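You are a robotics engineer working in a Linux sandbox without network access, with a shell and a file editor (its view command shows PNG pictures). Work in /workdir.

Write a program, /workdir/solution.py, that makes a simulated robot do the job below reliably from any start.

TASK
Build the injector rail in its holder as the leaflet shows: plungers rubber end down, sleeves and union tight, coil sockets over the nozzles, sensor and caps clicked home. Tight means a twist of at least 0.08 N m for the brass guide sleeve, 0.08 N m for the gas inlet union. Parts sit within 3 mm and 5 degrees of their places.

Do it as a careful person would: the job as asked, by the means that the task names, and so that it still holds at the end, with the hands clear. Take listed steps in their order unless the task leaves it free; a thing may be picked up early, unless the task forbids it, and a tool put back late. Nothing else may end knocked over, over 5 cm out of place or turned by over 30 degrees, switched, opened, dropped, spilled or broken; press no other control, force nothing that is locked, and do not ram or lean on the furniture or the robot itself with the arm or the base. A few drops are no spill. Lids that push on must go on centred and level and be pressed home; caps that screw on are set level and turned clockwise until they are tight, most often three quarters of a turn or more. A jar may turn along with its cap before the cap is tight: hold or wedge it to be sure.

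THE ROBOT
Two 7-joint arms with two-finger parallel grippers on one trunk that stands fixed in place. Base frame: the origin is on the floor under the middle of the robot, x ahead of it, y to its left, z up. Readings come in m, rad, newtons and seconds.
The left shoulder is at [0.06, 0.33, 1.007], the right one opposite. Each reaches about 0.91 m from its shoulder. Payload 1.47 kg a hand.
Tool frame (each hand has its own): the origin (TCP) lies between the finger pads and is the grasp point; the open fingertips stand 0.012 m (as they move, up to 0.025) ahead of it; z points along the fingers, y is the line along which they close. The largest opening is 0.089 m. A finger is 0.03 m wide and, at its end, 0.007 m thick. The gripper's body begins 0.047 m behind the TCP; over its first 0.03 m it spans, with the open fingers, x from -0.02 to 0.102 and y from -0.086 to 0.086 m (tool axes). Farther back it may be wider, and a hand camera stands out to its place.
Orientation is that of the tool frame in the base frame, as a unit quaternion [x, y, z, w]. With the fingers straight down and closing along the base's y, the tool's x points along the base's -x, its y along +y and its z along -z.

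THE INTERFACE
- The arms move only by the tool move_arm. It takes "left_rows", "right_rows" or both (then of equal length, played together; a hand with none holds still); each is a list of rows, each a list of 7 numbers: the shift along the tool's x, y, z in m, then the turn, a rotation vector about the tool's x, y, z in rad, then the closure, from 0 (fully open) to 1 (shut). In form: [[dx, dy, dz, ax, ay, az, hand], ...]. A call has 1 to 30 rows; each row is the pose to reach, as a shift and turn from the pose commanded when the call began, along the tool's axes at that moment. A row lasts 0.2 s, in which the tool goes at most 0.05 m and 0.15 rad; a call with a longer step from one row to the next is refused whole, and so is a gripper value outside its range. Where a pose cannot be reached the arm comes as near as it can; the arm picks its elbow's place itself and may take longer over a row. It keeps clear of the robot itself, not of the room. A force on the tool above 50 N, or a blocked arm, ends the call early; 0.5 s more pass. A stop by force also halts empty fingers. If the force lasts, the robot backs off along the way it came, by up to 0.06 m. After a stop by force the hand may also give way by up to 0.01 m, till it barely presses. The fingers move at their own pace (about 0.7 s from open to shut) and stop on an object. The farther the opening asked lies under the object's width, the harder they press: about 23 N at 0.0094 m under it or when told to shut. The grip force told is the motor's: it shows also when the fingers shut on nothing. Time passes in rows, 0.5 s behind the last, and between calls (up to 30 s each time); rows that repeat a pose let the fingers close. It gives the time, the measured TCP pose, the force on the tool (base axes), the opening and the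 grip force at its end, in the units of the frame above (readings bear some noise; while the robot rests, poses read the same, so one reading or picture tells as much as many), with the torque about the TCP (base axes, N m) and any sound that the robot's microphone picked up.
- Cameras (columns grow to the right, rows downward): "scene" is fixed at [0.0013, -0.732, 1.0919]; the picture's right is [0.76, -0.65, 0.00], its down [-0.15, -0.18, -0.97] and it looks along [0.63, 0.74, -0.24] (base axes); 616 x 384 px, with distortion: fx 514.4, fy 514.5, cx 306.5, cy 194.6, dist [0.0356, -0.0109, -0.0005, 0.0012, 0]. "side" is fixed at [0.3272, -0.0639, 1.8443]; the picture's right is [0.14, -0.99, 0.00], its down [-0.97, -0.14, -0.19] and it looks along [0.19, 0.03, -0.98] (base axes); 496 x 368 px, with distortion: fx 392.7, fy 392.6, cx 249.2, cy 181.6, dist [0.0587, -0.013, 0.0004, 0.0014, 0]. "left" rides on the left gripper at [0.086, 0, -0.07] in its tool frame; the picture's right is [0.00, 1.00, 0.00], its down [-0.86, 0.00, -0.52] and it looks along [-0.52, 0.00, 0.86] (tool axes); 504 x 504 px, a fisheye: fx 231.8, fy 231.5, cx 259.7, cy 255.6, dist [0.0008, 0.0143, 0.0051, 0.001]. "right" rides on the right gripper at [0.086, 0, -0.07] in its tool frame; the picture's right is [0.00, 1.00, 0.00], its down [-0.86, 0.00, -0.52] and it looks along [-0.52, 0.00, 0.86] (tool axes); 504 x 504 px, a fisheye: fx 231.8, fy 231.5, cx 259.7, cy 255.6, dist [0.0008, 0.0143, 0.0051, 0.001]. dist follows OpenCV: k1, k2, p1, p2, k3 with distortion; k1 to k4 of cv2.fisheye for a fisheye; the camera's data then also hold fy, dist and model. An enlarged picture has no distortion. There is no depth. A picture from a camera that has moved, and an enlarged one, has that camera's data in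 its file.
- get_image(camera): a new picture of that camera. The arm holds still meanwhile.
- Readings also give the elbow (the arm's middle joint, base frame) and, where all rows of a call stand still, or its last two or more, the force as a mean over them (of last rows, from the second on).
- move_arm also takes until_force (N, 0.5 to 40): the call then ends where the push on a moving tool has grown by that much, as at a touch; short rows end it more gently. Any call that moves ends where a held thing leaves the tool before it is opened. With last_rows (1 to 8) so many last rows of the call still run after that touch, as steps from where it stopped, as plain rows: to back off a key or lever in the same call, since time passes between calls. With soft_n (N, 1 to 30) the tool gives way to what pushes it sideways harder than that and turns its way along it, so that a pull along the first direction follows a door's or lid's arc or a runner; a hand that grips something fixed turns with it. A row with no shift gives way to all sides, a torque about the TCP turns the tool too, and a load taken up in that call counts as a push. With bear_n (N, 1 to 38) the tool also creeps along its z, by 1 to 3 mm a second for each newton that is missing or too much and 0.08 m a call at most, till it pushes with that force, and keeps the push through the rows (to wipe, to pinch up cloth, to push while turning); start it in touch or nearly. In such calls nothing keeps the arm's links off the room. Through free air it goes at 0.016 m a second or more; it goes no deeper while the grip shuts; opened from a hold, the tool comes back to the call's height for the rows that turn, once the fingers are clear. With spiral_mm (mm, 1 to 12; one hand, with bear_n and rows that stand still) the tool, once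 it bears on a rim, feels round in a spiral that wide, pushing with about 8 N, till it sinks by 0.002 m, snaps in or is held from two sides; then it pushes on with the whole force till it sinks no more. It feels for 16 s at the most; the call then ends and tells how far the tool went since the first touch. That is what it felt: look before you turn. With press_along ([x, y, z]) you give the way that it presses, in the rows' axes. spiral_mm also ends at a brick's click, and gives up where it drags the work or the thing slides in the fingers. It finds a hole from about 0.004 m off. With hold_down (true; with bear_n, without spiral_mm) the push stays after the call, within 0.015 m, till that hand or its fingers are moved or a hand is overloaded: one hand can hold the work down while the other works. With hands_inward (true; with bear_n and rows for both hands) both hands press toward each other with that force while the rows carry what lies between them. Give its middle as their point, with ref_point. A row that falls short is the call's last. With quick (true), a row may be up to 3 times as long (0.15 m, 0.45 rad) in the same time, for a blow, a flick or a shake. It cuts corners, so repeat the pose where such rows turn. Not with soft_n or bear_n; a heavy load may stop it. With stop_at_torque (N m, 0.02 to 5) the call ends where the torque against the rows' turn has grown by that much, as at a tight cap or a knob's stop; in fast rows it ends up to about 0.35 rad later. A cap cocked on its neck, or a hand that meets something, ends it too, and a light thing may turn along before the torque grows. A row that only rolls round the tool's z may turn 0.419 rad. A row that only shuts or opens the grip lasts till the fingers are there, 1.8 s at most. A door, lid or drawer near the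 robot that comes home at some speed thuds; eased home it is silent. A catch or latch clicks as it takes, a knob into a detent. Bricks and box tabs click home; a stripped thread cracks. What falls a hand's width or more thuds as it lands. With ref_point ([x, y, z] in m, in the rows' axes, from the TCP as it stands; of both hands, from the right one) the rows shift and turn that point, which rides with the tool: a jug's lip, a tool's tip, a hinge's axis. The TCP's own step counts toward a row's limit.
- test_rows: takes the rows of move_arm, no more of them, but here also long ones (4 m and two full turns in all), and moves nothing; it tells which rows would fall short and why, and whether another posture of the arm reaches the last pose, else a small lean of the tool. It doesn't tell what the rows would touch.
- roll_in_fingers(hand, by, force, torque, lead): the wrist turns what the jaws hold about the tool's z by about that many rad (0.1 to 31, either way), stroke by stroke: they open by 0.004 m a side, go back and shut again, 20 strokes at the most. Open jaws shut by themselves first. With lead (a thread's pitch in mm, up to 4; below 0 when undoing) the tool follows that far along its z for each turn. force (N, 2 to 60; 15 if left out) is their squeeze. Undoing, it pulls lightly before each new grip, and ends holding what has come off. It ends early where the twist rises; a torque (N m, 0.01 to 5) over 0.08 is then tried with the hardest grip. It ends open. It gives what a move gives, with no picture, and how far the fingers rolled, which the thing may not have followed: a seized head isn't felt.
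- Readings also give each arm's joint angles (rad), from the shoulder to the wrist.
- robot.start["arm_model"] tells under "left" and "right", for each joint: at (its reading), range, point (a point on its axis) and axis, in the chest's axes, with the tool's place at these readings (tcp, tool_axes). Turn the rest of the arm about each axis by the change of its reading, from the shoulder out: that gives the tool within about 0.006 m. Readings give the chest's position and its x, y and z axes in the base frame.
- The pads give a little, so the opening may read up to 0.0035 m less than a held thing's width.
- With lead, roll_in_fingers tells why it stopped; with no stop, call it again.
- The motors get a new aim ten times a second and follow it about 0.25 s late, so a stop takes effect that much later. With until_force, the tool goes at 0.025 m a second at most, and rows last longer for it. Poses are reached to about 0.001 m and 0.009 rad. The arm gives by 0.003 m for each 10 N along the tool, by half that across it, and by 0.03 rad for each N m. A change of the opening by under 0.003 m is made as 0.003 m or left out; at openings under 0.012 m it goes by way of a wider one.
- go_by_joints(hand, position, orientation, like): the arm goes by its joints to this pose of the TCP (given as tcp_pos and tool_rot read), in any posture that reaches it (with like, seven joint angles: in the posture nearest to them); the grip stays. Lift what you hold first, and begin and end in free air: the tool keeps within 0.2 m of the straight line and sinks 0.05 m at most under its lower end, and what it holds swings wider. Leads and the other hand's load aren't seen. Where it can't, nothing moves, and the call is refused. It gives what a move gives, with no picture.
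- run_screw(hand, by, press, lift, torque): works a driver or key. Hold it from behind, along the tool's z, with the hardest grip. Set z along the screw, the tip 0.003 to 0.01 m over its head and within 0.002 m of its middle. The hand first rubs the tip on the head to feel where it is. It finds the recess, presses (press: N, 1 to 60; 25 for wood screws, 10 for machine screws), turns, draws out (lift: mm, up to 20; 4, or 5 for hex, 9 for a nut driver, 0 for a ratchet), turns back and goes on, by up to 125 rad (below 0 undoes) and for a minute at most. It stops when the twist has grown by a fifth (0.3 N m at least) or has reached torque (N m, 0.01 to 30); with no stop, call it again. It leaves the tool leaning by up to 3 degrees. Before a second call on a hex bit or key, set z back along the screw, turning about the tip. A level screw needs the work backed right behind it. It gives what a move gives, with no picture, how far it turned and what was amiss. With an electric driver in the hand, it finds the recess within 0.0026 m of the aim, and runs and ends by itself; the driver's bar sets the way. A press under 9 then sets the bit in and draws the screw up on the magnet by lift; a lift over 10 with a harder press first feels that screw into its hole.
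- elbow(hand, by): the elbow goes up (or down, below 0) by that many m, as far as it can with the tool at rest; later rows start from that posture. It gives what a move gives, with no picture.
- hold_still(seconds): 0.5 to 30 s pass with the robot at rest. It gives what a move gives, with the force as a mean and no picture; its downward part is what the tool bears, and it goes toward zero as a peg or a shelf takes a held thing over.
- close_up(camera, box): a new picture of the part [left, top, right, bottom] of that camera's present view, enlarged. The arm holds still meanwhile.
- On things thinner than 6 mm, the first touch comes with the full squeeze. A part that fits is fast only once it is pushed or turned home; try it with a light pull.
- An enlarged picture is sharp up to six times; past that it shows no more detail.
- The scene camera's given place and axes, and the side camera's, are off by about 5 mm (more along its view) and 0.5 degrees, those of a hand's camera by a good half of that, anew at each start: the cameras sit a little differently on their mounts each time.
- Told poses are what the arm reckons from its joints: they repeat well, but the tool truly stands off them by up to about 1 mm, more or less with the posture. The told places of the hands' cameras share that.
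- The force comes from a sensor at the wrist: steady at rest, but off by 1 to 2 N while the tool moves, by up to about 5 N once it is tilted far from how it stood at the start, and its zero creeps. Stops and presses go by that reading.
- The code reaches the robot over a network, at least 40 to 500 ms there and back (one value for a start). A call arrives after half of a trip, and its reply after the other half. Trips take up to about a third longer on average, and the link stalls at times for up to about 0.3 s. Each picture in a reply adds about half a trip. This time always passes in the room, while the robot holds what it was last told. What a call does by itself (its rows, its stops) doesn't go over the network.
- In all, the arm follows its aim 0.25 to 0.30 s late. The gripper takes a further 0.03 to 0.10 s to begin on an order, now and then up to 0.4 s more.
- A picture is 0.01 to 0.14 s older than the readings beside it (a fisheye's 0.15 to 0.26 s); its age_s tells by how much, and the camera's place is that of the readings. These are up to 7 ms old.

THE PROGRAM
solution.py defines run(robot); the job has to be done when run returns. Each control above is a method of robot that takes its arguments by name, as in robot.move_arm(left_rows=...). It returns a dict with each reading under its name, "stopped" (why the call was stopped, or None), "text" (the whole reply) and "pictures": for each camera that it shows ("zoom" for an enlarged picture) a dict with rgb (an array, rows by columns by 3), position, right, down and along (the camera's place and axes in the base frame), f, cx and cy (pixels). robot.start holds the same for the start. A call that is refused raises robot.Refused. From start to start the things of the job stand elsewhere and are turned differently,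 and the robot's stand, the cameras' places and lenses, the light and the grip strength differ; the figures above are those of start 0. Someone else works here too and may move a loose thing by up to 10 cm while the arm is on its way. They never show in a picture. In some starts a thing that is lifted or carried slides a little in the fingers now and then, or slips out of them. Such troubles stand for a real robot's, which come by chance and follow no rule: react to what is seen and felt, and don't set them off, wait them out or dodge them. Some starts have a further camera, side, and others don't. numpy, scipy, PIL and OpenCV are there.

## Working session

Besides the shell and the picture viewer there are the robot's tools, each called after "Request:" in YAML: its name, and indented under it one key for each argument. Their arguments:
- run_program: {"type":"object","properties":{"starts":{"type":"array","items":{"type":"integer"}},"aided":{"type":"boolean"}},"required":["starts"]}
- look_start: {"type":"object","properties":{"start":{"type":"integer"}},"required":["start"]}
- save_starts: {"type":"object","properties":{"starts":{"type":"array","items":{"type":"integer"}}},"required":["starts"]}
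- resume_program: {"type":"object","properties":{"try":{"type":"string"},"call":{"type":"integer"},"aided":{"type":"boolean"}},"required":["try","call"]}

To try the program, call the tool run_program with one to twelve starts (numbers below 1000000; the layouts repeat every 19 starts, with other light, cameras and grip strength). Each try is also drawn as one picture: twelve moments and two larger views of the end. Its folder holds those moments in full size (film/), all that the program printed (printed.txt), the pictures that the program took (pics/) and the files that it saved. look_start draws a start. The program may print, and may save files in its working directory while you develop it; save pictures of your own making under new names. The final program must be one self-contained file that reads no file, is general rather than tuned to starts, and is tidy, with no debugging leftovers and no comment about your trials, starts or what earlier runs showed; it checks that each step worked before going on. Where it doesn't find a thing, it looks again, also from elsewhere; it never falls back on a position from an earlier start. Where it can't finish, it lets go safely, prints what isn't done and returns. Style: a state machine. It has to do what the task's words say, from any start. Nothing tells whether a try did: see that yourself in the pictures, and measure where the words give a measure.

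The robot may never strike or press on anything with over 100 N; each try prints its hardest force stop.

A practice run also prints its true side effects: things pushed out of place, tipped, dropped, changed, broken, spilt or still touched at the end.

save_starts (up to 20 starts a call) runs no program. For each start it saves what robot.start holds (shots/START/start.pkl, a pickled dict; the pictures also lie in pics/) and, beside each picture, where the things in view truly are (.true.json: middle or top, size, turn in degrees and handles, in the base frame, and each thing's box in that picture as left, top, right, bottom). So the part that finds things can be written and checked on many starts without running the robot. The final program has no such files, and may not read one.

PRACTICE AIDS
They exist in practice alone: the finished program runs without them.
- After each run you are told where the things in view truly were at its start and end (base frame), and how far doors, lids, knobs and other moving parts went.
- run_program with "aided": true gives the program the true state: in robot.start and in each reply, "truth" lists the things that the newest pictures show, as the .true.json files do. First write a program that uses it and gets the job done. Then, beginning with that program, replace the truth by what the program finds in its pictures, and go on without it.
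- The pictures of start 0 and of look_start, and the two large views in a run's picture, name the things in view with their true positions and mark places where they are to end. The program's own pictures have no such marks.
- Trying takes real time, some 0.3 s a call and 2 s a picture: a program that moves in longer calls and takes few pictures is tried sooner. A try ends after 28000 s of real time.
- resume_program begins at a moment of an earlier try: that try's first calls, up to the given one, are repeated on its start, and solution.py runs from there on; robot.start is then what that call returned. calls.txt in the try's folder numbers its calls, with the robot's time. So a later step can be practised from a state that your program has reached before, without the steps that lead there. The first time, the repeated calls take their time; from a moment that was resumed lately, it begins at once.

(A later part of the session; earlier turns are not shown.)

```bash
cd /workdir; cat src/a_geometry.py src/b_things.py src/c_arm.py
```

```text
"""Builds the four-cylinder injector rail in its holder, step by step as the leaflet shows.

The hand cameras are calibrated against the bench, every thing is found by colour and then measured by
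fitting its edges, and a state machine takes each part from where it rests to its seat.
Lengths are in m, except in the drawings of the shapes, which are in mm.
"""
from contextlib import suppress
from dataclasses import dataclass
from enum import Enum, auto
from functools import cached_property, lru_cache
from itertools import islice

import cv2
import numpy as np
from scipy.optimize import least_squares
from scipy.spatial import cKDTree
from scipy.spatial.transform import Rotation

MM = 0.001
EX, EY, UP = np.eye(3)
HANDS = ("left", "right")


# ---------------------------------------------------------------- poses

def turn(vector):
    return Rotation.from_rotvec(vector).as_matrix()


def turn_vector(matrix):
    return Rotation.from_matrix(matrix).as_rotvec()


def unit(vector):
    return vector / np.maximum(np.linalg.norm(vector, axis=-1, keepdims=True), 1e-12)


def level(angle):
    """The level direction at this angle from the base's x."""
    return np.array([np.cos(angle), np.sin(angle), 0.0])


def heading(vector):
    return float(np.arctan2(vector[1], vector[0]))


def angle_between(a, b):
    return float(np.arccos(np.clip(unit(a) @ unit(b), -1, 1)))


def grid(*axes):
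    """Every combination of the given values, one to a row."""
    return np.stack(np.meshgrid(*axes, indexing="ij"), -1).reshape(-1, len(axes))


def shortest_turn(a, b):
    """The smallest rotation that takes direction a to direction b."""
    return turn(unit(np.cross(a, b)) * angle_between(a, b))


class Pose:
    """A place p with axes R."""

    def __init__(self, p=(0, 0, 0), R=None):
        self.p = np.array(p, float)
        self.R = np.eye(3) if R is None else np.array(R, float)

    def __matmul__(self, other):
        return Pose(self.p + self.R @ other.p, self.R @ other.R)

    def inverse(self):
        back = np.linalg.inv(self.R)
        return Pose(-back @ self.p, back)

    def to_world(self, points):
        return np.asarray(points) @ self.R.T + self.p

    def to_local(self, points):
        return (np.asarray(points) - self.p) @ self.R

    def shifted(self, shift):
        return Pose(self.p + shift, self.R)

    def turned(self, matrix, about):
        return Pose(about + matrix @ (self.p - about), matrix @ self.R)

    @property
    def axis(self):
        return self.R[:, 2]


# ---------------------------------------------------------------- shapes

class Solid:
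    """A convex solid between two matching rings of corners. Of a smooth one's sides only the outline shows."""

    def __init__(self, low, high, smooth=False):
        self.low, self.high, self.smooth = np.array(low, float) * MM, np.array(high, float) * MM, smooth
        self.corners = np.vstack([self.low, self.high])
        middle = self.corners.mean(0)
        sides = np.cross(np.roll(self.low, -1, 0) - self.low, self.high - self.low)
        ends = [np.cross(ring[1] - ring[0], ring[2] - ring[1]) for ring in (self.low, self.high)]
        normals = unit(np.vstack([sides, *ends]))
        anchors = np.vstack([self.low, self.low[0], self.high[0]])
        self.normals = normals * np.sign(((anchors - middle) * normals).sum(1))[:, None]
        self.offsets = (self.normals * anchors).sum(1)

    def moved(self, shift, swing=(0, 0, 0)):
        place = Pose(shift, turn(swing))
        return Solid(place.to_world(self.low / MM), place.to_world(self.high / MM), self.smooth)

    def edges(self):
        """Each edge as its two ends, the normals of its two faces and whether it is sharp."""
        count = len(self.low)
        for i in range(count):
            after, side = (i + 1) % count, self.normals[i]
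            yield self.low[i], self.low[after], side, self.normals[count], True
            yield self.high[i], self.high[after], side, self.normals[count + 1], True
            yield self.low[i], self.high[i], side, self.normals[(i - 1) % count], not self.smooth

    def triangles(self):
        """Its faces as triangles, each with its normal as a fourth row."""
        count = len(self.low)
        for i in range(count):
            after = (i + 1) % count
            yield self.low[i], self.low[after], self.high[i], self.normals[i]
            yield self.low[after], self.high[after], self.high[i], self.normals[i]
            yield self.low[i], self.low[after], self.low.mean(0), self.normals[count]
            yield self.high[i], self.high[after], self.high.mean(0), self.normals[count + 1]


def ring(radius, z, x=0.0, corners=24):
    angles = np.arange(corners) * 2 * np.pi / corners
    return np.c_[x + radius * np.cos(angles), radius * np.sin(angles), np.full(corners, z)]


def lathe(*profile, x=0.0, corners=24):
    """A turned body from its (radius, z) profile."""
    swell = 1 + (np.pi / corners) ** 2 / 3
    return [Solid(ring(r0 * swell, z0, x, corners), ring(r1 * swell, z1, x, corners), True)
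            for (r0, z0), (r1, z1) in zip(profile, profile[1:]) if z1 > z0]


def hexagon(across, z0, z1):
    radius = across / np.sqrt(3)
    return Solid(ring(radius, z0, corners=6), ring(radius, z1, corners=6))


def prism(x0, x1, outline):
    """A bar along x with this (y, z) outline."""
    return Solid([(x0, *corner) for corner in outline], [(x1, *corner) for corner in outline])


def box(x0, x1, y0, y1, z0, z1):
    return prism(x0, x1, [(y0, z0), (y1, z0), (y1, z1), (y0, z1)])


class Shape:
    """Convex solids listed by their colour, and the rims (radius, x, z, which way they face) of holes along z."""

    def __init__(self, rims=(), spacing=1.5, **paints):
        self.rims, self.spacing = rims, spacing * MM
        self.solids = [solid for solids in paints.values() for solid in solids]
        self.colours = [colour for colour, solids in paints.items() for _ in solids]
        self.normals = np.vstack([solid.normals for solid in self.solids]).astype(np.float32)
        self.offsets = np.concatenate([solid.offsets for solid in self.solids]).astype(np.float32)
        self.firsts = np.cumsum([0] + [len(solid.offsets) for solid in self.solids[:-1]])
        self.corners = np.vstack([solid.corners for solid in self.solids])
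        bulks = [np.ptp(solid.corners, axis=0).prod() for solid in self.solids]
        self.middle = np.average([solid.corners.mean(0) for solid in self.solids], 0, bulks)
        self.radius = np.linalg.norm(self.corners - self.middle, axis=1).max()

    @cached_property
    def edges(self):
        """Points along all edges, with their tangents, their two faces' normals, their sharpness and their length."""
        edges = [edge for solid in self.solids for edge in solid.edges()]
        for radius, x, z, facing in self.rims:
            rim = ring(radius * 1.006, z, x) * MM
            edges += [(a, b, facing * UP, facing * UP, True) for a, b in zip(rim, np.roll(rim, -1, 0))]
        starts, ends, first, second, sharp = (np.array(column) for column in zip(*edges))
        lengths = np.linalg.norm(ends - starts, axis=1)
        counts = np.maximum(1, np.round(lengths / self.spacing)).astype(int)
        edge = np.repeat(np.arange(len(counts)), counts)
        part = np.concatenate([(np.arange(count) + 0.5) / count for count in counts])
        return (starts[edge] + (ends - starts)[edge] * part[:, None], unit(ends - starts)[edge],
                first[edge], second[edge], sharp[edge], (lengths / counts)[edge])

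    @cached_property
    def skin(self):
        """Points spread evenly over the outside, with their normals and colours."""
        faces = [(face, colour) for solid, colour in zip(self.solids, self.colours) for face in solid.triangles()]
        a, b, c, normals = np.array([face for face, _ in faces]).transpose(1, 0, 2)
        areas = np.cumsum(np.linalg.norm(np.cross(b - a, c - a), axis=1)) / 2
        steps = np.arange(int(areas[-1] / (1.5 * self.spacing) ** 2)) + 0.5
        face = np.searchsorted(areas, steps / len(steps) * areas[-1])
        u, v = np.sqrt(steps * 0.7549 % 1)[:, None], (steps * 0.5698 % 1)[:, None]
        points = a[face] + u * (b - a)[face] + u * v * (c - b)[face]
        outside = self.distance(points + 0.2 * MM * normals[face]) > 0
        for radius, x, z, _ in self.rims:
            outside &= np.linalg.norm(points / MM - (x, 0, z), axis=1) > radius
        return points[outside], normals[face][outside], np.array([colour for _, colour in faces])[face][outside]

    @cached_property
    def cloud(self):
        """Points on its faces and sharp edges, to check clearances with."""
        return np.vstack([self.skin[0], self.edges[0][self.edges[4]]])

    def hides(self, points, eye, grow=-0.12 * MM):
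        """Which of these points the shape covers, seen from the eye (all in its own frame)."""
        near = points.astype(np.float32) @ self.normals.T - self.offsets - np.float32(grow)
        far = eye.astype(np.float32) @ self.normals.T - self.offsets - np.float32(grow)
        with np.errstate(divide="ignore", invalid="ignore"):
            crossing = near / (near - far)
        enter = np.where(near > 0, np.where(far > 0, 2, crossing), 0)
        leave = np.where((near <= 0) & (far > 0), crossing, 1)
        return (np.maximum.reduceat(enter, self.firsts, 1) < np.minimum.reduceat(leave, self.firsts, 1)).any(1)

    def edges_seen(self, eye):
        """The points, tangents and lengths of the edges that show from the eye."""
        points, tangents, first, second, sharp, lengths = self.edges
        first, second = (((eye - points) * normals).sum(1) > 0 for normals in (first, second))
        index = np.flatnonzero((first != second) | (first & sharp))
        index = index[~self.hides(points[index], eye)]
        return points[index], tangents[index], lengths[index]

    def distance(self, points):
        """How far points of its own frame are from the shape, at least; below zero inside."""
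        beyond = points.astype(np.float32) @ self.normals.T - self.offsets
        return np.maximum.reduceat(beyond, self.firsts, 1).min(1)


# ---------------------------------------------------------------- the things of the job

class Kind:
    """A sort of thing.

    rests: each (tilt, spin) in degrees in which it can rest besides upright.
    jaws: where it can be gripped, as (closing direction, width, middle); the first is the grip for seating it.
    A turned thing looks the same all round its z, and a closing direction of None is any across that.
    """

    def __init__(self, name, count, shape, rests=(), jaws=(), turned=False):
        self.name, self.count, self.shape, self.turned = name, count, shape, turned
        self.jaws = [(closing, width * MM, np.array(middle) * MM) for closing, width, middle in jaws]
        self.rests = []
        for tilt, spin in ((0, 0), *rests):
            axes = turn(EY * np.radians(tilt)) @ turn(UP * np.radians(spin))
            self.rests.append(Pose(-axes @ shape.middle * (1, 1, 0) - UP * (shape.corners @ axes[2]).min(), axes))


class Thing:
    """One thing, where it was last seen."""

    def __init__(self, kind, pose):
        self.kind, self.shape, self.pose = kind, kind.shape, pose

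    @property
    def middle(self):
        return self.pose.to_world(self.shape.middle)

    @property
    def bottom(self):
        return self.pose.to_world(self.shape.corners)[:, 2].min()

    @property
    def top(self):
        return self.pose.to_world(self.shape.corners)[:, 2].max()

    @property
    def tilt(self):
        return angle_between(self.pose.axis, UP)

    @property
    def nearest_rest(self):
        """The way of resting that it is nearest to."""
        rests = self.kind.rests
        if self.kind.turned:
            spin = Pose(R=turn(UP * (np.pi - heading(self.pose.R[2]))))
            rests = [Pose(R=turn(EY * angle_between(rest.axis, UP))) @ spin for rest in rests]
        return max(rests, key=lambda rest: rest.R[2] @ self.pose.R[2])

    @property
    def settling(self):
        """The turn that takes it into its nearest rest."""
        return shortest_turn(self.pose.R @ self.nearest_rest.R[2], UP)

    @property
    def askew(self):
        """Whether it leans on something instead of resting freely."""
        return np.linalg.norm(turn_vector(self.settling)) > np.radians(2.5)

    def settled(self):
        """The thing as it will rest when it is let go on the bench."""
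        corners = self.pose.to_world(self.shape.corners)
        tipped = Thing(self.kind, self.pose.turned(self.settling, corners[np.argmin(corners[:, 2])]))
        return Thing(self.kind, tipped.pose.shifted(-UP * tipped.bottom))


def wall(x0, x1, inner, outer):
    """A wall of the holder, chamfered on its inner side."""
    return prism(x0, x1, [(inner, 8), (outer, 8), (outer, 22), (inner + 2 * np.sign(inner), 22), (inner, 20)])


def round_jaws(width, heights, length):
    """Grips across a turned part at these heights, and the one from end to end."""
    return [*((None, width, (0, 0, height)) for height in heights), (UP, length, (0, 0, length / 2))]


STATIONS = (-63, -21, 21, 63)
SENSOR_PORT, UNION_PORT = -104.5, 104.5
RAIL_HEIGHT, HOLDER_FLOOR, BLOCK_HEIGHT, BLOCK_HOLE_FLOOR = 30, 8, 22, 10
BLOCK_HOLES = (-72, -36, 0, 36, 72)

LEAFLET = Kind("leaflet", 1, Shape(spacing=8, steel=[prism(-212, 212, [(0, 0), (190, 0), (147, 265)])]))
HOLDER = Kind("holder", 1, Shape(
    spacing=2.5,
    black=[box(-150, 150, -31.2, 31.2, 0, HOLDER_FLOOR), wall(-121, 121, 17.4, 25),
           wall(-121, -90.7, -17.4, -25), wall(90.7, 121, -17.4, -25),
           *(wall(-25, 25, 120.7, 129.6).moved((0, 0, 0), UP * side * np.pi / 2) for side in (-1, 1))],
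    steel=[*lathe((7.8, 8), (7.8, 9.5), x=-140.6), *lathe((7.8, 8), (7.8, 9.5), x=140.6)]))
BLOCK = Kind("block", 1, Shape(
    [(7, x, BLOCK_HEIGHT, 1) for x in BLOCK_HOLES], 2.5, wood=[box(-90, 90, -26, 26, 0, BLOCK_HEIGHT)]))
RAIL = Kind("rail", 1, Shape(
    [(6.4, SENSOR_PORT, RAIL_HEIGHT, 1), (8.2, UNION_PORT, RAIL_HEIGHT, 1),
     *((9.6, x, RAIL_HEIGHT, 1) for x in STATIONS)], 2,
    steel=[box(-120, 120, -17, 17, 0, RAIL_HEIGHT)],
    brass=[solid.moved((x, -17, 10.5), EX * np.pi / 2) for x in STATIONS
           for solid in lathe((5, 0), (5, 4), (3, 4), (3, 19), corners=12)]),
    [(90, -90)], [(EY, 34, (0, 0, 24.5)), (UP, 30, (0, -14, 15))])
PLUNGER = Kind("plunger", 4, Shape(
    spacing=1.2, black=lathe((5, 0), (5.5, 0.5), (5.5, 1.5)), steel=lathe((6, 1.5), (6, 35), (5.1, 36))),
    [(90, 0), (180, 0)], round_jaws(12, (30, 26, 18, 8), 36), turned=True)
SLEEVE = Kind("sleeve", 4, Shape(
    [(6.6, 0, 0, -1)],
    brass=[*lathe((8.2, 0), (9, 0.8), (9, 6)), hexagon(22, 6, 14),
           *lathe((8, 14), (8, 44), (7, 45), (5, 45), (5, 51), (4, 52))]),
    [(95.6, 30)], round_jaws(16, (37, 33, 28, 41), 52), turned=True)
SENSOR = Kind("sensor", 1, Shape(
    brass=lathe((5.2, 0), (6, 0.8), (6, 10)), blue=lathe((10, 10), (10, 22.7), (8.7, 24), (7, 24), (7, 34.5))),
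    [(90, 0)], round_jaws(20, (21, 18, 24.5), 34.5), turned=True)
UNION = Kind("union", 1, Shape(
    steel=[*lathe((7.2, 0), (8, 0.8), (8, 6)), hexagon(21, 6, 16),
           *lathe((6, 16), (6, 22.5), (7, 22.5), (5.8, 29), (7, 29), (5.8, 35.5), (7, 35.5), (5.8, 42))]),
    [(97, 30)], round_jaws(13.5, (27, 32, 36), 42), turned=True)
COIL = Kind("coil", 4, Shape(
    [(8.2, 0, 30.5, 1), (8.2, 0, 0, -1)],
    brass=[box(-12, 12, -13, 15.5, 0, 1.5), box(-12, 12, -13, 15.5, 29, 30.5), box(-12, 12, 13.5, 15.5, 1.5, 29)],
    red=[box(-14, 14, -15, 13.5, 1.5, 29)], black=[box(-8, 8, -27, -15, 17, 26.4)]),
    [(90, 0), (90, 180), (90, -90), (54.5, 90), (180, 0)],
    [(EX, 28, (0, 0, 26.5)), (EY, 42.5, (0, -5.75, 23)), (EX, 28, (0, 0, 7)),
     *((UP, 30.5, (x, y, 15.25)) for x, y in ((8, 0), (-8, 0), (0, -9)))])
CAP = Kind("cap", 4, Shape([(5.2, 0, 0, -1)], 1.2, black=lathe((9.9, 0), (9.9, 10.5), (8.4, 12))),
           [(90, 0), (180, 0)], round_jaws(19.8, (9.5, 3), 12), turned=True)
SMALL_PARTS = (COIL, SENSOR, SLEEVE, UNION, CAP, PLUNGER)
KINDS = (LEAFLET, HOLDER, BLOCK, RAIL, *SMALL_PARTS)


@dataclass
class Step:
    """A step of the leaflet, in mm: its places along the rail and the height of a part's foot when it is home,
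    when it first meets what it goes into, and when it is in but not yet fastened."""
    kind: Kind
    places: tuple
    home: float
    entry: float
    loose: float
    fastening: str = None


STEPS = (
    Step(RAIL, (0,), 0, 14, 0),
    Step(PLUNGER, STATIONS, 14, 30, 14),
    Step(SLEEVE, STATIONS, 25, 50, 29, "screw"),
    Step(SENSOR, (SENSOR_PORT,), 20, 30, 22, "click"),
    Step(UNION, (UNION_PORT,), 24, 30, 28.5, "screw"),
    Step(COIL, STATIONS, 39, 77, 39),
    Step(CAP, STATIONS, 70, 77, 71, "click"))


class Seat:
    """The place of one part in the finished rail. depth and slack are its entry and its loose height over home;
    play is how far beside its place a part in it may seem to be."""

    def __init__(self, step, place, scene):
        self.kind, self.fastening, self.scene = step.kind, step.fastening, scene
        self.offset = Pose(np.array([place, 0, step.home]) * MM)
        self.depth, self.slack = (step.entry - step.home) * MM, (step.loose - step.home) * MM
        self.name = step.kind.name + (f" {'ABCD'[step.places.index(place)]}" if len(step.places) > 1 else "")
        self.play = (4 if step.kind is RAIL else 2.2) * MM
        self.part = None

    @property
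    def pose(self):
        if self.kind is RAIL:
            return self.scene.all(HOLDER)[0].pose.shifted(UP * HOLDER_FLOOR * MM)
        return self.scene.all(RAIL)[0].pose @ self.offset

    @property
    def covered(self):
        """Whether a later part is home over this seat."""
        return any(seat.part and seat.offset.p[0] == self.offset.p[0] and seat.offset.p[2] > self.offset.p[2]
                   for seat in self.scene.seats)

    def pose_for(self, thing, height=0.0):
        """The pose of a part at a height over home; a turned one keeps its spin."""
        home = self.pose
        axes = shortest_turn(thing.pose.axis, home.axis) @ thing.pose.R if self.kind.turned else home.R
        return Pose(home.p + home.axis * height, axes)

    def misses(self, thing):
        """How far a part is beside its seat, how high over it, and by what angle it is turned from it."""
        miss = self.pose_for(thing).inverse() @ thing.pose
        return np.linalg.norm(miss.p[:2]), miss.p[2], np.linalg.norm(turn_vector(miss.R))

    def take(self, part):
        """Counts a part as home. The rail stays where it was measured; the others are centred on their places."""
        self.part, home = part, self.pose
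        axes = shortest_turn(part.pose.axis, home.axis) @ part.pose.R
        part.pose = Pose((*part.pose.p[:2], home.p[2]) if self.kind is RAIL else home.p, axes)

    def holds(self, thing):
        """Whether a part is in this seat at all, home or not."""
        aside, height, _ = self.misses(thing)
        return thing.kind is self.kind and aside < self.play and height < self.depth and thing.tilt < np.radians(6)


# ---------------------------------------------------------------- the gripper's shape

WRIST = Shape(steel=lathe((35, -55), (55, -25), (55, 25), (35, 55), corners=8))


def finger_tip(opening):
    """How far ahead of the TCP the fingertips stand."""
    return np.sqrt(0.055 ** 2 - (opening / 2 - 0.009) ** 2) - 0.0297


@lru_cache(maxsize=None)
def _hand_shapes(opening):
    half, tip = opening / 2, finger_tip(opening * MM) / MM
    pad = [(-16, tip - 40), (16, tip - 40), (16, tip - 2), (14, tip), (-14, tip), (-16, tip - 2)]
    links = [(half + 3, tip - 40), (half + 17, tip - 36), (half + 42, tip - 64), (45, -98), (10, -80)]
    finger = [Solid(*([(x, y, z) for x, z in pad] for y in (half, half + 6.5))),
              box(-8, 8, half + 6.5, half + 13, tip - 40, tip - 14), prism(-17, 17, links)]
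    palm = Solid(*([(x * a, y * b, z) for a, b in ((1, 1), (1, -1), (-1, -1), (-1, 1))]
                   for x, y, z in ((20, 45, -47), (38, 55, -115))))
    front = finger + [solid.moved((0, 0, 0), UP * np.pi) for solid in finger] + [palm]
    rear = [*lathe((48, -300), (48, -115), corners=8), box(62, 103, -25, 25, -100, -47), box(20, 70, -15, 15, -140, -75)]
    return Shape(black=front), Shape(black=front + rear)


def finger_shape(opening):
    """What the hand camera sees of its gripper, in the tool frame."""
    return _hand_shapes(round(opening / MM * 2) / 2)[0]


def hand_shape(opening):
    """The whole gripper with its camera, in the tool frame."""
    return _hand_shapes(round(opening / MM * 2) / 2)[1]


# ---------------------------------------------------------------- arms

UPPER_ARM, FOREARM, FOREARM_KINK, WRIST_OFFSET, TOOL_LENGTH = 0.2977, 0.3511, 0.222, 0.076, 0.2468
FULL_OPENING = 0.0888
USUAL_BENCH_HEIGHT = 0.74
DOWNWARD = np.diag([-1.0, 1.0, -1.0])


class Setback(Exception):
    """A step did not go as planned; the state machine takes stock and tries again."""


def tool_axes(yaw, lean=(0.0, 0.0, 0.0)):
    """Fingers down, turned by yaw about the vertical, then leaned by a level rotation vector."""
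    return turn(lean) @ turn(UP * yaw) @ DOWNWARD


def yaw_and_lean(axes):
    upright = shortest_turn(UP, -axes[:, 2])
    return heading((upright.T @ axes @ DOWNWARD)[:, 0]), turn_vector(upright)


def closure_for(opening):
    """The gripper order that gives this opening."""
    return float(np.clip(1 - opening / FULL_OPENING, 0, 1))


def between(start, corners, step):
    """Poses along straight lines from the start through the corners, a row's step apart."""
    poses = []
    for corner in corners:
        swing = turn_vector(start.R.T @ corner.R)
        count = int(np.ceil(max(np.linalg.norm(corner.p - start.p) / step, np.linalg.norm(swing) / 0.13, 1e-9)))
        poses += [Pose(start.p + (corner.p - start.p) * part, start.R @ turn(swing * part))
                  for part in np.arange(1, count + 1) / count]
        start = corner
    return poses


class Arm:
    """One arm with its gripper: what it can reach, and its moves. Heights count from the bench as it finds it."""

    def __init__(self, robot, hand, readings):
        self.robot, self.hand, self.readings = robot, hand, readings
        self.side = 1 if hand == "left" else -1
        self.told_shoulder = np.add(readings["chest position"], robot.start["arm_model"][hand]["point"][1])
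        self.bench = USUAL_BENCH_HEIGHT
        self.closure = 0.0

    def reading(self, name):
        return np.array(self.readings[f"{self.hand}_{name}"])

    def told_pose(self):
        return Pose(self.reading("tcp_pos"), Rotation.from_quat(self.reading("tool_rot")).as_matrix())

    @property
    def pose(self):
        return self.told_pose().shifted(-UP * self.bench)

    @property
    def shoulder(self):
        return self.told_shoulder - UP * self.bench

    @property
    def width(self):
        return float(self.reading("width"))

    @property
    def twist(self):
        """How far the upper arm or the forearm has rolled; they wander as the arm moves about."""
        joints = self.reading("joint angles")
        return max(abs(joints[2]), 0.4 * abs(joints[4]))

    def is_at(self, goal):
        miss = self.pose.inverse() @ goal
        return np.linalg.norm(miss.p) < 3 * MM and np.linalg.norm(turn_vector(miss.R)) < 0.03

    def call(self, control, **arguments):
        reply = getattr(self.robot, control)(**arguments)
        self.readings.update(reply)
        return reply

    def posture(self, places, axes, swivel=0.0):
        """For tool poses: the reach to spare, the roll of the last joint, the bend of the wrist, the wrist's place,
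        and the angle between the way that the wrist bends and straight down."""
        ahead = axes[..., 2]
        flange = places - TOOL_LENGTH * ahead
        forearm = unit(flange - self.shoulder)
        for _ in range(6):
            out = unit(forearm - (forearm * ahead).sum(-1, keepdims=True) * ahead)
            line = flange - WRIST_OFFSET * out - self.shoulder
            span = np.linalg.norm(line, axis=-1, keepdims=True)
            line = line / span
            rise = unit(UP - line[..., 2:] * line)
            rise = np.cos(swivel) * rise + np.sin(swivel) * self.side * np.cross(rise, line)
            cosine = (FOREARM ** 2 + span ** 2 - UPPER_ARM ** 2) / (2 * FOREARM * span)
            dip = np.arccos(np.clip(cosine, -1, 1)) + FOREARM_KINK
            forearm = unit(forearm + np.cos(dip) * line - np.sin(dip) * rise)
        roll = np.arctan2(-(out * axes[..., 1]).sum(-1), (out * axes[..., 0]).sum(-1))
        bend = np.arccos(np.clip((forearm * ahead).sum(-1), -1, 1))
        over = np.sin(dip) * line + np.cos(dip) * rise
        askew = np.arccos(np.clip(-(over * ahead).sum(-1) / np.maximum(np.sin(bend), 1e-6), -1, 1))
        return UPPER_ARM + FOREARM - span[..., 0], roll, bend, flange - WRIST_OFFSET * out, askew

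    def strain(self, places, axes):
        """For tool poses: 0 where the arm is at ease, more near its limits and infinite beyond them."""
        spare, roll, bend, wrist, askew = self.posture(places, axes)
        from_other_arm = np.linalg.norm(wrist - self.shoulder * (1, -1, 1), axis=-1)
        margins = np.array([(spare - 0.004) / 0.04, (0.45 - spare) / 0.08, (2.85 - np.abs(roll)) / 0.7,
                            (bend - 0.33) / 0.3, (2.5 - bend) / 0.4, (1.9 - askew) / 0.5, (from_other_arm - 0.28) / 0.08])
        return np.where(margins.min(0) > 0, (np.maximum(1 - margins, 0) ** 2).sum(0), np.inf)

    def way(self, start, goal, roll):
        """Poses along a straight line that turn the way round which keeps the last joint off its stops."""
        (yaw0, lean0), (yaw1, lean1) = yaw_and_lean(start.R), yaw_and_lean(goal.R)
        ways = []
        for swing in (yaw1 - yaw0 + np.pi) % (2 * np.pi) - np.pi + 2 * np.pi * np.array([0, -1, 1]):
            count = int(np.ceil((abs(swing) + np.linalg.norm(lean1 - lean0)) / 0.9 + 1e-9))
            poses = [Pose(start.p + (goal.p - start.p) * part,
                          tool_axes(yaw0 + swing * part, lean0 + (lean1 - lean0) * part))
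                     for part in np.arange(count + 1) / count]
            rolls = self.posture(np.array([pose.p for pose in poses]), np.array([pose.R for pose in poses]), 0.4)[1]
            end = np.unwrap(np.r_[roll, rolls])[-1]
            ways.append((abs(end) + 0.03 * abs(swing), end, poses[1:]))
        return min(ways, key=lambda way: way[0])[1:]

    def route(self, goals):
        """The corners of a path from here through the goals."""
        poses, roll = [self.pose], -self.side * self.reading("joint angles")[6]
        for goal in goals:
            roll, more = self.way(poses[-1], goal, roll)
            poses += more
        return poses[1:]

    def rows(self, poses):
        """Poses as rows, with turn vectors that run on smoothly past half a turn."""
        here, swing, rows = self.pose.inverse(), np.zeros(3), []
        for step in (here @ pose for pose in poses):
            short = turn_vector(step.R)
            long = short - 2 * np.pi * unit(short)
            swing = long if np.linalg.norm(long - swing) < np.linalg.norm(short - swing) else short
            rows.append([*step.p, *swing, self.closure])
        return {f"{self.hand}_rows": rows}

    def can_follow(self, corners):
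        """Whether the joints allow this path, from the posture that the arm has now."""
        return "every row is in reach" in self.robot.test_rows(**self.rows(corners))["text"]

    def follow(self, corners, step, **options):
        """Goes along straight lines through the corners and comes to rest, unless it is stopped or falls short."""
        poses = between(self.pose, corners, step) + [corners[-1]] * 2
        while True:
            part, poses = poses[:24], poses[24:]
            reply = self.call("move_arm", **self.rows(part), **options)
            if reply["stopped"] or not poses or ("out of reach" in reply["text"] and not self.is_at(part[-1])):
                return reply

    def go_by_joints(self, goal):
        """Goes to a pose near the shoulder, in the posture that has the elbow up."""
        like = [-self.side * heading(goal.p - self.shoulder), -0.6, 0.0, 2.3, 0.0, 1.4,
                -self.side * self.posture(goal.p, goal.R)[1]]
        self.call("go_by_joints", hand=self.hand, position=list(goal.p + UP * self.bench),
                  orientation=list(Rotation.from_matrix(goal.R).as_quat()), like=like)

    def set_opening(self, opening):
        self.closure = closure_for(opening)
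        return self.call("move_arm", **self.rows([self.pose]))
```

```bash
cd /workdir; cat src/d_camera.py src/e_vision.py
```

```text
# ---------------------------------------------------------------- pictures

# Each colour as its log red/green, log blue/green and log green beside the bench's, and how far these spread.
COLOURS = {
    "bench": ((0, 0, -0.05), (0.05, 0.04, 0.25)),
    "steel": ((0.22, 0.16, 0.45), (0.06, 0.07, 0.35)),
    "black": ((0.26, 0.19, -0.6), (0.08, 0.07, 0.28)),
    "wood": ((0.62, -0.08, -0.05), (0.1, 0.08, 0.3)),
    "brass": ((0.42, -0.4, 0.3), (0.09, 0.13, 0.4)),
    "red": ((1.15, -0.15, -0.7), (0.22, 0.15, 0.4)),
    "blue": ((-0.35, 0.8, -0.1), (0.25, 0.22, 0.45)),
}
COLOUR_INDEX = {colour: index for index, colour in enumerate(COLOURS)}
SHINY = ("steel", "brass")


def told_pose(picture):
    axes = np.array([picture["right"], picture["down"], picture["along"]]).T
    return Pose(picture["position"], Rotation.from_matrix(axes).as_matrix())


class View:
    """An enlarged picture from a hand camera."""

    def __init__(self, picture, eye):
        self.rgb, self.eye, self.told = picture["rgb"], eye, told_pose(picture)
        self.f, self.centre = picture["f"], np.array([picture["cx"], picture["cy"]])
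        self.size = np.array(self.rgb.shape[1::-1])
        self.fingers = finger_shape(eye.arm.width)

    @cached_property
    def pose(self):
        return (self.told @ self.eye.correction).shifted(-UP * self.eye.arm.bench)

    @cached_property
    def tool(self):
        return (self.told @ self.eye.mount.inverse()).shifted(-UP * self.eye.arm.bench)

    def forget(self, *names):
        for name in names:
            vars(self).pop(name, None)

    def project(self, points):
        local = self.pose.to_local(points)
        return local[..., :2] / np.maximum(local[..., 2:], 1e-4) * self.f + self.centre

    def holds(self, pixels, margin=0):
        inside = (pixels >= margin) & (pixels <= self.size - 1 - margin)
        return inside[..., 0] & inside[..., 1]

    def rays(self, pixels):
        return np.concatenate([(pixels - self.centre) / self.f, np.ones_like(pixels[..., :1])], -1)

    def on_bench(self, pixels):
        """Where the rays through these pixels meet the bench."""
        pose = self.pose
        rays = self.rays(pixels) @ pose.R.T
        return pose.p - rays * pose.p[2] / np.minimum(rays[..., 2:], -1e-3)

    def from_above(self, image, corner, pitch, size, blend=cv2.INTER_LINEAR):
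        """A level rectangle of an image of this view, with x along the columns and y along the rows."""
        pose = self.pose
        lens = np.array([[self.f, 0, self.centre[0]], [0, self.f, self.centre[1]], [0, 0, 1]])
        warp = lens @ pose.R.T @ np.array([EX * pitch, EY * pitch, corner - pose.p]).T
        return cv2.warpPerspective(image, warp, size, flags=cv2.WARP_INVERSE_MAP | blend)

    def mask(self, solids, pose, grow=0):
        """The pixels that these solids cover."""
        mask = np.zeros(self.rgb.shape[:2], np.uint8)
        for solid in solids:
            corners = pose.to_world(solid.corners)
            ahead = self.pose.to_local(corners)[:, 2] > 0.01
            if ahead.sum() > 2:
                hull = cv2.convexHull(np.round(self.project(corners[ahead])).astype(np.int32))
                cv2.fillConvexPoly(mask, hull, 1)
        return cv2.dilate(mask, np.ones((2 * grow + 1,) * 2, np.uint8)) > 0

    def tints(self):
        tones = np.log(cv2.GaussianBlur(self.rgb.astype(np.float32), (0, 0), 0.9) + 6)
        return np.dstack([tones[..., 0] - tones[..., 1], tones[..., 2] - tones[..., 1], tones[..., 1]])

    def bench_among(self, tints):
        """The bench's tint and brightness in this picture."""
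        coarse = tints[::4, ::4]
        bench = (np.abs(coarse[..., :2] - self.eye.bench_tint) < 0.09).all(2)
        return np.median(coarse[bench], 0) if bench.sum() > 50 else np.r_[self.eye.bench_tint, 4.6]

    @cached_property
    def likeness(self):
        """For each colour, how much each pixel speaks for it (100) or against it (-100); 0 on the hand."""
        tints = self.tints()
        coarse, usual = np.ascontiguousarray(tints[::4, ::4]), self.bench_among(tints)
        weight = (np.abs(coarse - usual) < (0.1, 0.1, 0.6)).all(2).astype(np.float32)
        local = ((cv2.GaussianBlur(coarse * weight[..., None], (0, 0), 7) + 1e-3 * usual)
                 / (cv2.GaussianBlur(weight, (0, 0), 7)[..., None] + 1e-3))
        tints -= cv2.resize(local.astype(np.float32), tuple(self.size))
        gaps = np.array([np.sqrt(np.square(tints - np.float32(centre)) @ np.float32(spread) ** -2)
                         for centre, spread in COLOURS.values()])
        rival = np.minimum(np.minimum(gaps[0], 3.5), gaps.min(0) + 1.5)
        likeness = np.clip((rival - gaps) / 1.5, -1, 1)
        likeness[0] = np.clip((3 - gaps[0]) / 1.5, -1, 1)
        likeness[:, self.mask(self.fingers.solids, self.tool, 3)] = 0
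        return (likeness * 100).astype(np.int8)

    def explain(self, thing):
        """Pixels that a known thing accounts for say nothing about other things."""
        for colour in set(thing.shape.colours):
            solids = [solid for solid, own in zip(thing.shape.solids, thing.shape.colours) if own == colour]
            covered = self.mask(solids, thing.pose, 2 + int(self.f / 200))
            if (thing.kind, colour) in ((HOLDER, "black"), (BLOCK, "wood"), (RAIL, "steel")):
                covered &= self.likeness[1:].max(0) <= np.maximum(self.likeness[COLOUR_INDEX[colour]], 30)
            self.likeness[:, covered] = 0


class Eye:
    """A hand camera."""

    def __init__(self, arm, picture):
        self.arm, self.lens = arm, {key: picture[key] for key in ("f", "cx", "cy", "dist")}
        self.size = np.array(picture["rgb"].shape[1::-1])
        self.mount = arm.told_pose().inverse() @ told_pose(picture)
        self.correction = Pose()
        self.bench_tint = None

    def pixel(self, direction):
        """Where a direction in the camera's axes falls in its fisheye picture."""
        angle = angle_between(direction, UP)
        bent = angle * (1 + self.lens["dist"] @ angle ** np.array([2, 4, 6, 8]))
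        return np.array([self.lens["cx"], self.lens["cy"]]) + self.lens["f"] * bent * unit(direction[:2])

    def enlarge(self, direction, half_angle):
        half = np.clip(half_angle * self.lens["f"], self.size[0] / 12, self.size[0] / 4)
        middle = np.clip(self.pixel(direction), half, self.size - half - 1)
        frame = [int(round(value)) for value in (*(middle - half), *(middle + half))]
        return View(self.arm.robot.close_up(camera=self.arm.hand, box=frame)["pictures"]["zoom"], self)

    def wide_view(self):
        """The widest picture that the fingers hardly reach into."""
        return self.enlarge(np.array([0, -0.29, 1]), 0.52)

    def close_view(self, point, radius):
        """A picture of what lies within this radius of a point."""
        direction = (self.arm.pose @ self.mount @ self.correction).to_local(point)
        return self.enlarge(direction, radius / np.linalg.norm(direction))

    def calibrate(self, views):
        """Finds the bench's tint and height and the camera's true seat, from the marks on the bench."""
        tints = np.vstack([view.tints()[::6, ::6, :2].reshape(-1, 2) for view in views])
        self.bench_tint = np.median(tints[tints[:, 0] < np.percentile(tints[:, 0], 60)], 0)
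        for search, wobble in ((20, False), (5, True)):
            matches = match_marks(views, search)
            if len(matches) < 60:
                raise Setback(f"the {self.arm.hand} camera finds too few marks on the bench")
            self._adjust(views, matches, wobble)
            for view in views:
                view.forget("pose", "tool", *["likeness"] * wobble)

    def _adjust(self, views, matches, wobble):
        """Makes matched rays meet on the bench; with wobble each view may be off a little by itself."""
        places, axes = np.array([view.told.p for view in views]), np.array([view.told.R for view in views])

        def misses(values):
            errors = values[:6] + (values[7:].reshape(-1, 6) if wobble else np.zeros((len(views), 6)))
            eyes, turned = places + np.einsum("nij,nj->ni", axes, errors[:, :3]), axes @ turn(errors[:, 3:])
            spots = []
            for columns in (matches[:, :4], matches[:, 4:]):
                view = columns[:, 0].astype(int)
                rays = np.einsum("nij,nj->ni", turned[view], columns[:, 1:])
                spots.append(eyes[view, :2] + rays[:, :2] * (values[6] - eyes[view, 2:]) / rays[:, 2:])
            miss = (spots[0] - spots[1]).ravel() / (0.3 * MM)
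            return np.r_[miss / (1 + miss ** 2) ** 0.25, (values[7:].reshape(-1, 2, 3) / [[3e-4], [1e-3]]).ravel()]

        guess = np.r_[self.correction.p, turn_vector(self.correction.R), self.arm.bench, [0] * 6 * len(views) * wobble]
        best = least_squares(misses, guess, x_scale=1e-3, ftol=1e-4).x
        self.correction, self.arm.bench = Pose(best[:3], turn(best[3:6])), best[6]


def match_marks(views, search, half=16, pitch=0.7 * MM, reach=0.48):
    """Pairs of (view, ray) that point at the same scratch on the bench."""
    grains, masks, matches = [], [], []
    for view in views:
        bench = cv2.morphologyEx((view.likeness[0] > 0).astype(np.uint8), cv2.MORPH_CLOSE, np.ones((5, 5)))
        masks.append(cv2.erode(bench, np.ones((31, 31)), borderValue=0))
        red = np.log(view.rgb[..., 0].astype(np.float32) + 3)
        grains.append(cv2.GaussianBlur(red, (0, 0), 0.8) - cv2.GaussianBlur(red, (0, 0), 4))

    def patch(index, spot, width):
        return views[index].from_above(grains[index], spot - width * pitch * (EX + EY), pitch, (2 * width + 1,) * 2)

    for first, view in enumerate(views):
        marks = cv2.goodFeaturesToTrack(grains[first], 45, 0.02, 22, mask=masks[first], blockSize=11)
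        for spot in [] if marks is None else view.on_bench(marks[:, 0].astype(float)):
            for second, other in enumerate(views):
                pixel = other.project(spot)
                if (second == first or max(np.linalg.norm(spot - each.pose.p) for each in (view, other)) > reach
                        or not other.holds(pixel) or not masks[second][int(pixel[1]), int(pixel[0])]):
                    continue
                peak = sharp_peak(cv2.matchTemplate(patch(second, spot, half + search), patch(first, spot, half),
                                                    cv2.TM_CCOEFF_NORMED))
                if peak is not None:
                    twin = spot + np.r_[peak - search, 0] * pitch
                    matches.append([first, *view.rays(view.project(spot)), second, *other.rays(other.project(twin))])
    return np.array(matches)


def sharp_peak(scores):
    """The column and row of the highest score, to a fraction, if it is high and falls off to all sides."""
    _, best, _, (column, row) = cv2.minMaxLoc(scores)
    if best < 0.72 or not (0 < column < len(scores) - 1 and 0 < row < len(scores) - 1):
        return None
    near = scores[row - 1:row + 2, column - 1:column + 2]
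    slope = np.array([near[1, 2] - near[1, 0], near[2, 1] - near[0, 1]]) / 2
    twist = (near[2, 2] + near[0, 0] - near[0, 2] - near[2, 0]) / 4
    bend = np.array([[near[1, 2] + near[1, 0] - 2 * best, twist], [twist, near[2, 1] + near[0, 1] - 2 * best]])
    return (column, row) - np.linalg.solve(bend, slope) if np.linalg.eigvalsh(bend)[1] < -0.008 else None


# ---------------------------------------------------------------- measuring things by their edges

def in_sight(view, points, thing, covers):
    """Which of these points of a thing are in the picture and behind neither the fingers nor another thing."""
    keep = view.holds(view.project(points), 4)
    covers = [(cover.shape, cover.pose) for cover in covers if cover is not thing
              and np.linalg.norm(cover.middle - thing.middle) < cover.shape.radius + thing.shape.radius + 0.06]
    for shape, pose in [(view.fingers, view.tool), *covers]:
        keep[keep] = ~shape.hides(pose.to_local(points[keep]), pose.to_local(view.pose.p),
                                  0.5 * MM if shape is view.fingers else -0.2 * MM)
    return keep


def edge_marks(view, thing, reach, covers, pivot):
    """For each edge point in sight: the offsets and strengths of the picture's edges across it, its weight,
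    how its offset grows with a shift and a turn about the pivot, and the size of a pixel there."""
    camera = view.pose
    points, tangents, lengths = thing.shape.edges_seen(thing.pose.to_local(camera.p))
    points, tangents = thing.pose.to_world(points), tangents @ thing.pose.R.T
    keep = in_sight(view, points, thing, covers)
    if keep.sum() < 8:
        return None
    points, tangents, lengths = points[keep], tangents[keep], lengths[keep]
    pixels, sight = view.project(points), unit(points - camera.p)
    across = np.cross(sight, tangents)
    weights = lengths * np.linalg.norm(across, axis=1)
    across = unit(across)
    along = unit(view.project(points + 1e-4 * tangents) - pixels)
    normal = np.c_[-along[:, 1], along[:, 0]]
    gain = ((view.project(points + 1e-4 * across) - pixels) * normal).sum(1) / 1e-4
    gain = np.where(np.abs(gain) < 1, 1, gain)

    step = max(0.5, np.median(np.abs(gain)) * 0.1 * MM)
    steps = np.arange(-(count := int(reach * np.median(np.abs(gain)) / step) + 8), count + 1) * step
    lines = pixels[:, None] + steps[:, None] * normal[:, None]
    profile = sum(np.sqrt(cv2.remap(view.rgb, (lines + side * along[:, None]).astype(np.float32), None,
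                                    cv2.INTER_LINEAR, borderMode=cv2.BORDER_REPLICATE) + np.float32(4))
                  for side in np.array([-2, 0, 2]) * step) / 3
    kernel = np.arange(-5, 6) * np.exp(-np.arange(-5, 6) ** 2 / 6)
    slope = np.linalg.norm(cv2.filter2D(profile, -1, kernel[None] / kernel[6:].sum()), axis=2)
    before, here, after = slope[:, :-2], slope[:, 1:-1], slope[:, 2:]
    strength = np.where((here > before) & (here >= after), here ** 2 / (here ** 2 + 0.5), 0)
    offsets = steps[1:-1] + step * (after - before) / (2 * np.maximum(2 * here - before - after, 1e-6))
    best = np.argsort(-strength * np.exp(-(steps[1:-1] / steps[-1]) ** 2), axis=1)[:, :6]
    return (np.take_along_axis(offsets, best, 1) / gain[:, None], np.take_along_axis(strength, best, 1), weights,
            np.c_[across, np.cross(points - pivot, across)], 1 / np.abs(gain))


def fit_edges(thing, views, spread, axes=np.eye(3), reach=4 * MM, covers=(), riders=()):
    """Moves a thing, with any that ride on it, onto their edges in the views. spread tells how far it may shift
    and turn along the axes. Gives the fitted thing and the share of the edges that the pictures show."""
    expected, thing = thing, Thing(thing.kind, thing.pose)
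    freedoms = np.kron(np.eye(2), axes) * np.maximum(spread, 1e-6)
    share = 0.0
    for blurs in ((reach / 4, reach / 6, reach / 9), (0.5 * MM, 0.4 * MM, 0.3 * MM), (0.25 * MM,) * 4):
        group = [thing, *(Thing(rider.kind, thing.pose @ expected.pose.inverse() @ rider.pose) for rider in riders)]
        marks = [edge_marks(view, member, reach, [*covers, *group], thing.middle) for view in views for member in group]
        marks = [mark for mark in marks if mark is not None]
        if not marks:
            return thing, 0.0
        offsets, strength, lengths, rates, pixel = (np.concatenate(column) for column in zip(*marks))
        weights = lengths * min(1 / (2 * MM), 30 * len(views) ** 0.5 / lengths.sum())

        def support(change, blur):
            misses = offsets - (change @ rates.T)[..., None]
            return strength * np.exp(-0.5 * misses ** 2 / (blur ** 2 + (0.5 * pixel[:, None]) ** 2))

        change = np.zeros(6)
        if reach > 2 * MM:
            loosest = np.argsort(spread[:3])[1:]
            trials = grid(*[np.linspace(-0.75, 0.75, 9) * reach] * 2) @ np.c_[axes.T[loosest], np.zeros((2, 3))]
            change = trials[np.argmax(support(trials, reach / 8).max(2) @ lengths)]
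        strayed = np.linalg.solve(freedoms, np.r_[thing.middle - expected.middle,
                                                  turn_vector(thing.pose.R @ expected.pose.R.T)])
        for blur in np.repeat(blurs, 3):
            pulls = support(change, blur)
            total = pulls.sum(1)
            aims = (pulls * offsets).sum(1) / (total + 1e-9)
            scaled = rates @ freedoms
            trust = scaled.T * weights * total / (total + 0.15) / (0.3 * MM) ** 2
            change = freedoms @ np.linalg.solve(trust @ scaled + np.eye(6), trust @ aims - strayed)
        thing.pose = thing.pose.turned(turn(change[3:]), thing.middle).shifted(change[:3])
        share = support(change, 0.4 * MM).max(1) @ lengths / lengths.sum()
        reach = 1.5 * MM
    return thing, float(share)


def foot_likeness(view, thing, height, covers):
    """How much the end face at this height looks like the foot, from -1 to 1. A plunger's rubber is dark, where
    steel is lighter or mirrors the green bench; a cap's hole is darker than the ring round it."""
    tints, samples = view.tints(), []
    for radii in ((2, 3, 4), (6.5, 7, 7.5))[:1 + (thing.kind is CAP)]:
        points = thing.pose.to_world(np.vstack([ring(radius, height / MM, corners=10) for radius in radii]) * MM)
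        columns, rows = np.round(view.project(points[in_sight(view, points, thing, covers)])).astype(int).T
        if len(rows) < 10:
            return 0.0
        samples.append(np.median(tints[rows, columns], 0))
    redness, _, brightness = samples[0] - (samples[1] if thing.kind is CAP else view.bench_among(tints))
    darkness = -brightness - 0.3 if thing.kind is CAP else 1.5 * min(redness, 0.25) - brightness - 1
    return float(np.clip(darkness / 0.4, -1, 1))


def right_way_round(thing, views, covers):
    """A thing's pose, turned end for end if it is a plunger or a cap whose foot shows at its other end."""
    length, against = thing.shape.corners[:, 2].max(), 0.0
    for view in views if thing.kind in (PLUNGER, CAP) else ():
        eye = thing.pose.to_local(view.pose.p)
        height, side = (length, 1) if eye[2] > length / 2 else (0.0, -1)
        facing = side * unit(eye - UP * height)[2]
        if facing > 0.25:
            against += side * facing * foot_likeness(view, thing, height, covers)
    return thing.pose @ Pose(UP * length, turn(EX * np.pi)) if against > 0 else thing.pose


# ---------------------------------------------------------------- finding things by their colours

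MAP_CORNER, MAP_PITCH, MAP_SIZE = np.array([0.2, -0.7, 0.0]), 2 * MM, (420, 700)
SIGHT_RANGE = 0.48


def colour_map(views, colours, height):
    """How much the views agree on these colours at this height, over the whole bench."""
    total, weight = np.zeros((2, *MAP_SIZE[::-1]), np.float32)
    for view in views:
        likeness = view.likeness[[COLOUR_INDEX[colour] for colour in colours]].max(0)
        seen = view.from_above((likeness.astype(np.int16) + 150).astype(np.uint8), MAP_CORNER + UP * height,
                               MAP_PITCH, MAP_SIZE, cv2.INTER_NEAREST)
        reach = np.sqrt(max(SIGHT_RANGE ** 2 - (view.pose.p[2] - height) ** 2, 0))
        below = np.round((view.pose.p - MAP_CORNER)[:2] / MAP_PITCH).astype(int)
        near = cv2.circle(np.zeros_like(seen), below.tolist(), int(reach / MAP_PITCH), 1, -1) * (seen > 0)
        total += (seen - np.float32(150)) * near
        weight += near
    return total / (weight + 0.2) / 100


def map_points(rows, columns):
    return MAP_CORNER + np.c_[columns, rows, np.zeros(len(rows))] * MAP_PITCH


def colour_agreement(shape, pose, shifts, views):
    """For each shift of the pose: how much colour the shape accounts for, and how well it agrees, from -1 to 1."""
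    points, normals, colours = (column[::max(1, len(shape.skin[0]) // 400)] for column in shape.skin)
    index, shiny = np.array([COLOUR_INDEX[colour] for colour in colours]), np.isin(colours, SHINY)
    points, normals = pose.to_world(points), normals @ pose.R.T
    total, weight = np.zeros((2, len(shifts)))
    for view in views:
        sight = unit(view.pose.p - points)
        facing = (sight * normals).sum(1)
        mirrors_bench = 2 * facing * normals[:, 2] < sight[:, 2]
        seen = (facing > 0) & ~(shiny & mirrors_bench)
        pixels = view.project(points[seen] + shifts[:, None])
        inside = view.holds(pixels)
        columns, rows = np.moveaxis(np.where(inside[..., None], pixels + 0.5, 0).astype(int), -1, 0)
        total += (view.likeness[index[seen], rows, columns] * inside) @ facing[seen] / 100
        weight += inside @ facing[seen]
    return total, total / (weight + 1)


def match_colours(shape, starts, views, free=False):
    """From the best of the starts, moves a shape until its colours fit best: level, or freely in all ways.
    Gives how much colour it accounts for, how well it agrees, and its pose."""
    stride, swing, best = max(3 * MM, shape.radius / 12), np.pi / 18 * (1 + free), (-np.inf,)
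    steps = grid(*[(-1, 0, 1)] * 3) if free else grid(np.arange(-2, 3), np.arange(-2, 3), [0])
    turns = np.vstack([np.zeros(3), np.eye(3), -np.eye(3)]) if free else np.outer((0, -1, 1) if len(starts) > 1 else [0], UP)
    while stride > MM:
        before = best[0]
        for pose in starts:
            total, agreement = colour_agreement(shape, pose, steps * stride, views)
            i = np.argmax(total)
            if total[i] > best[0] + 1e-6:
                best = total[i], agreement[i], pose.shifted(steps[i] * stride)
        if best[0] < before + 0.02 * abs(best[0]) + 1:
            stride, swing = stride / 2, swing / 2
        starts = [best[2].turned(turn(axis * swing), best[2].to_world(shape.middle)) for axis in turns]
    return best


def views_of(points, views, most):
    """The nearest views that show one of these points."""
    showing = [view for view in views if view.holds(view.project(points), 8).any()]
    return sorted(showing, key=lambda view: np.linalg.norm(view.pose.p - points.mean(0)))[:most]
```

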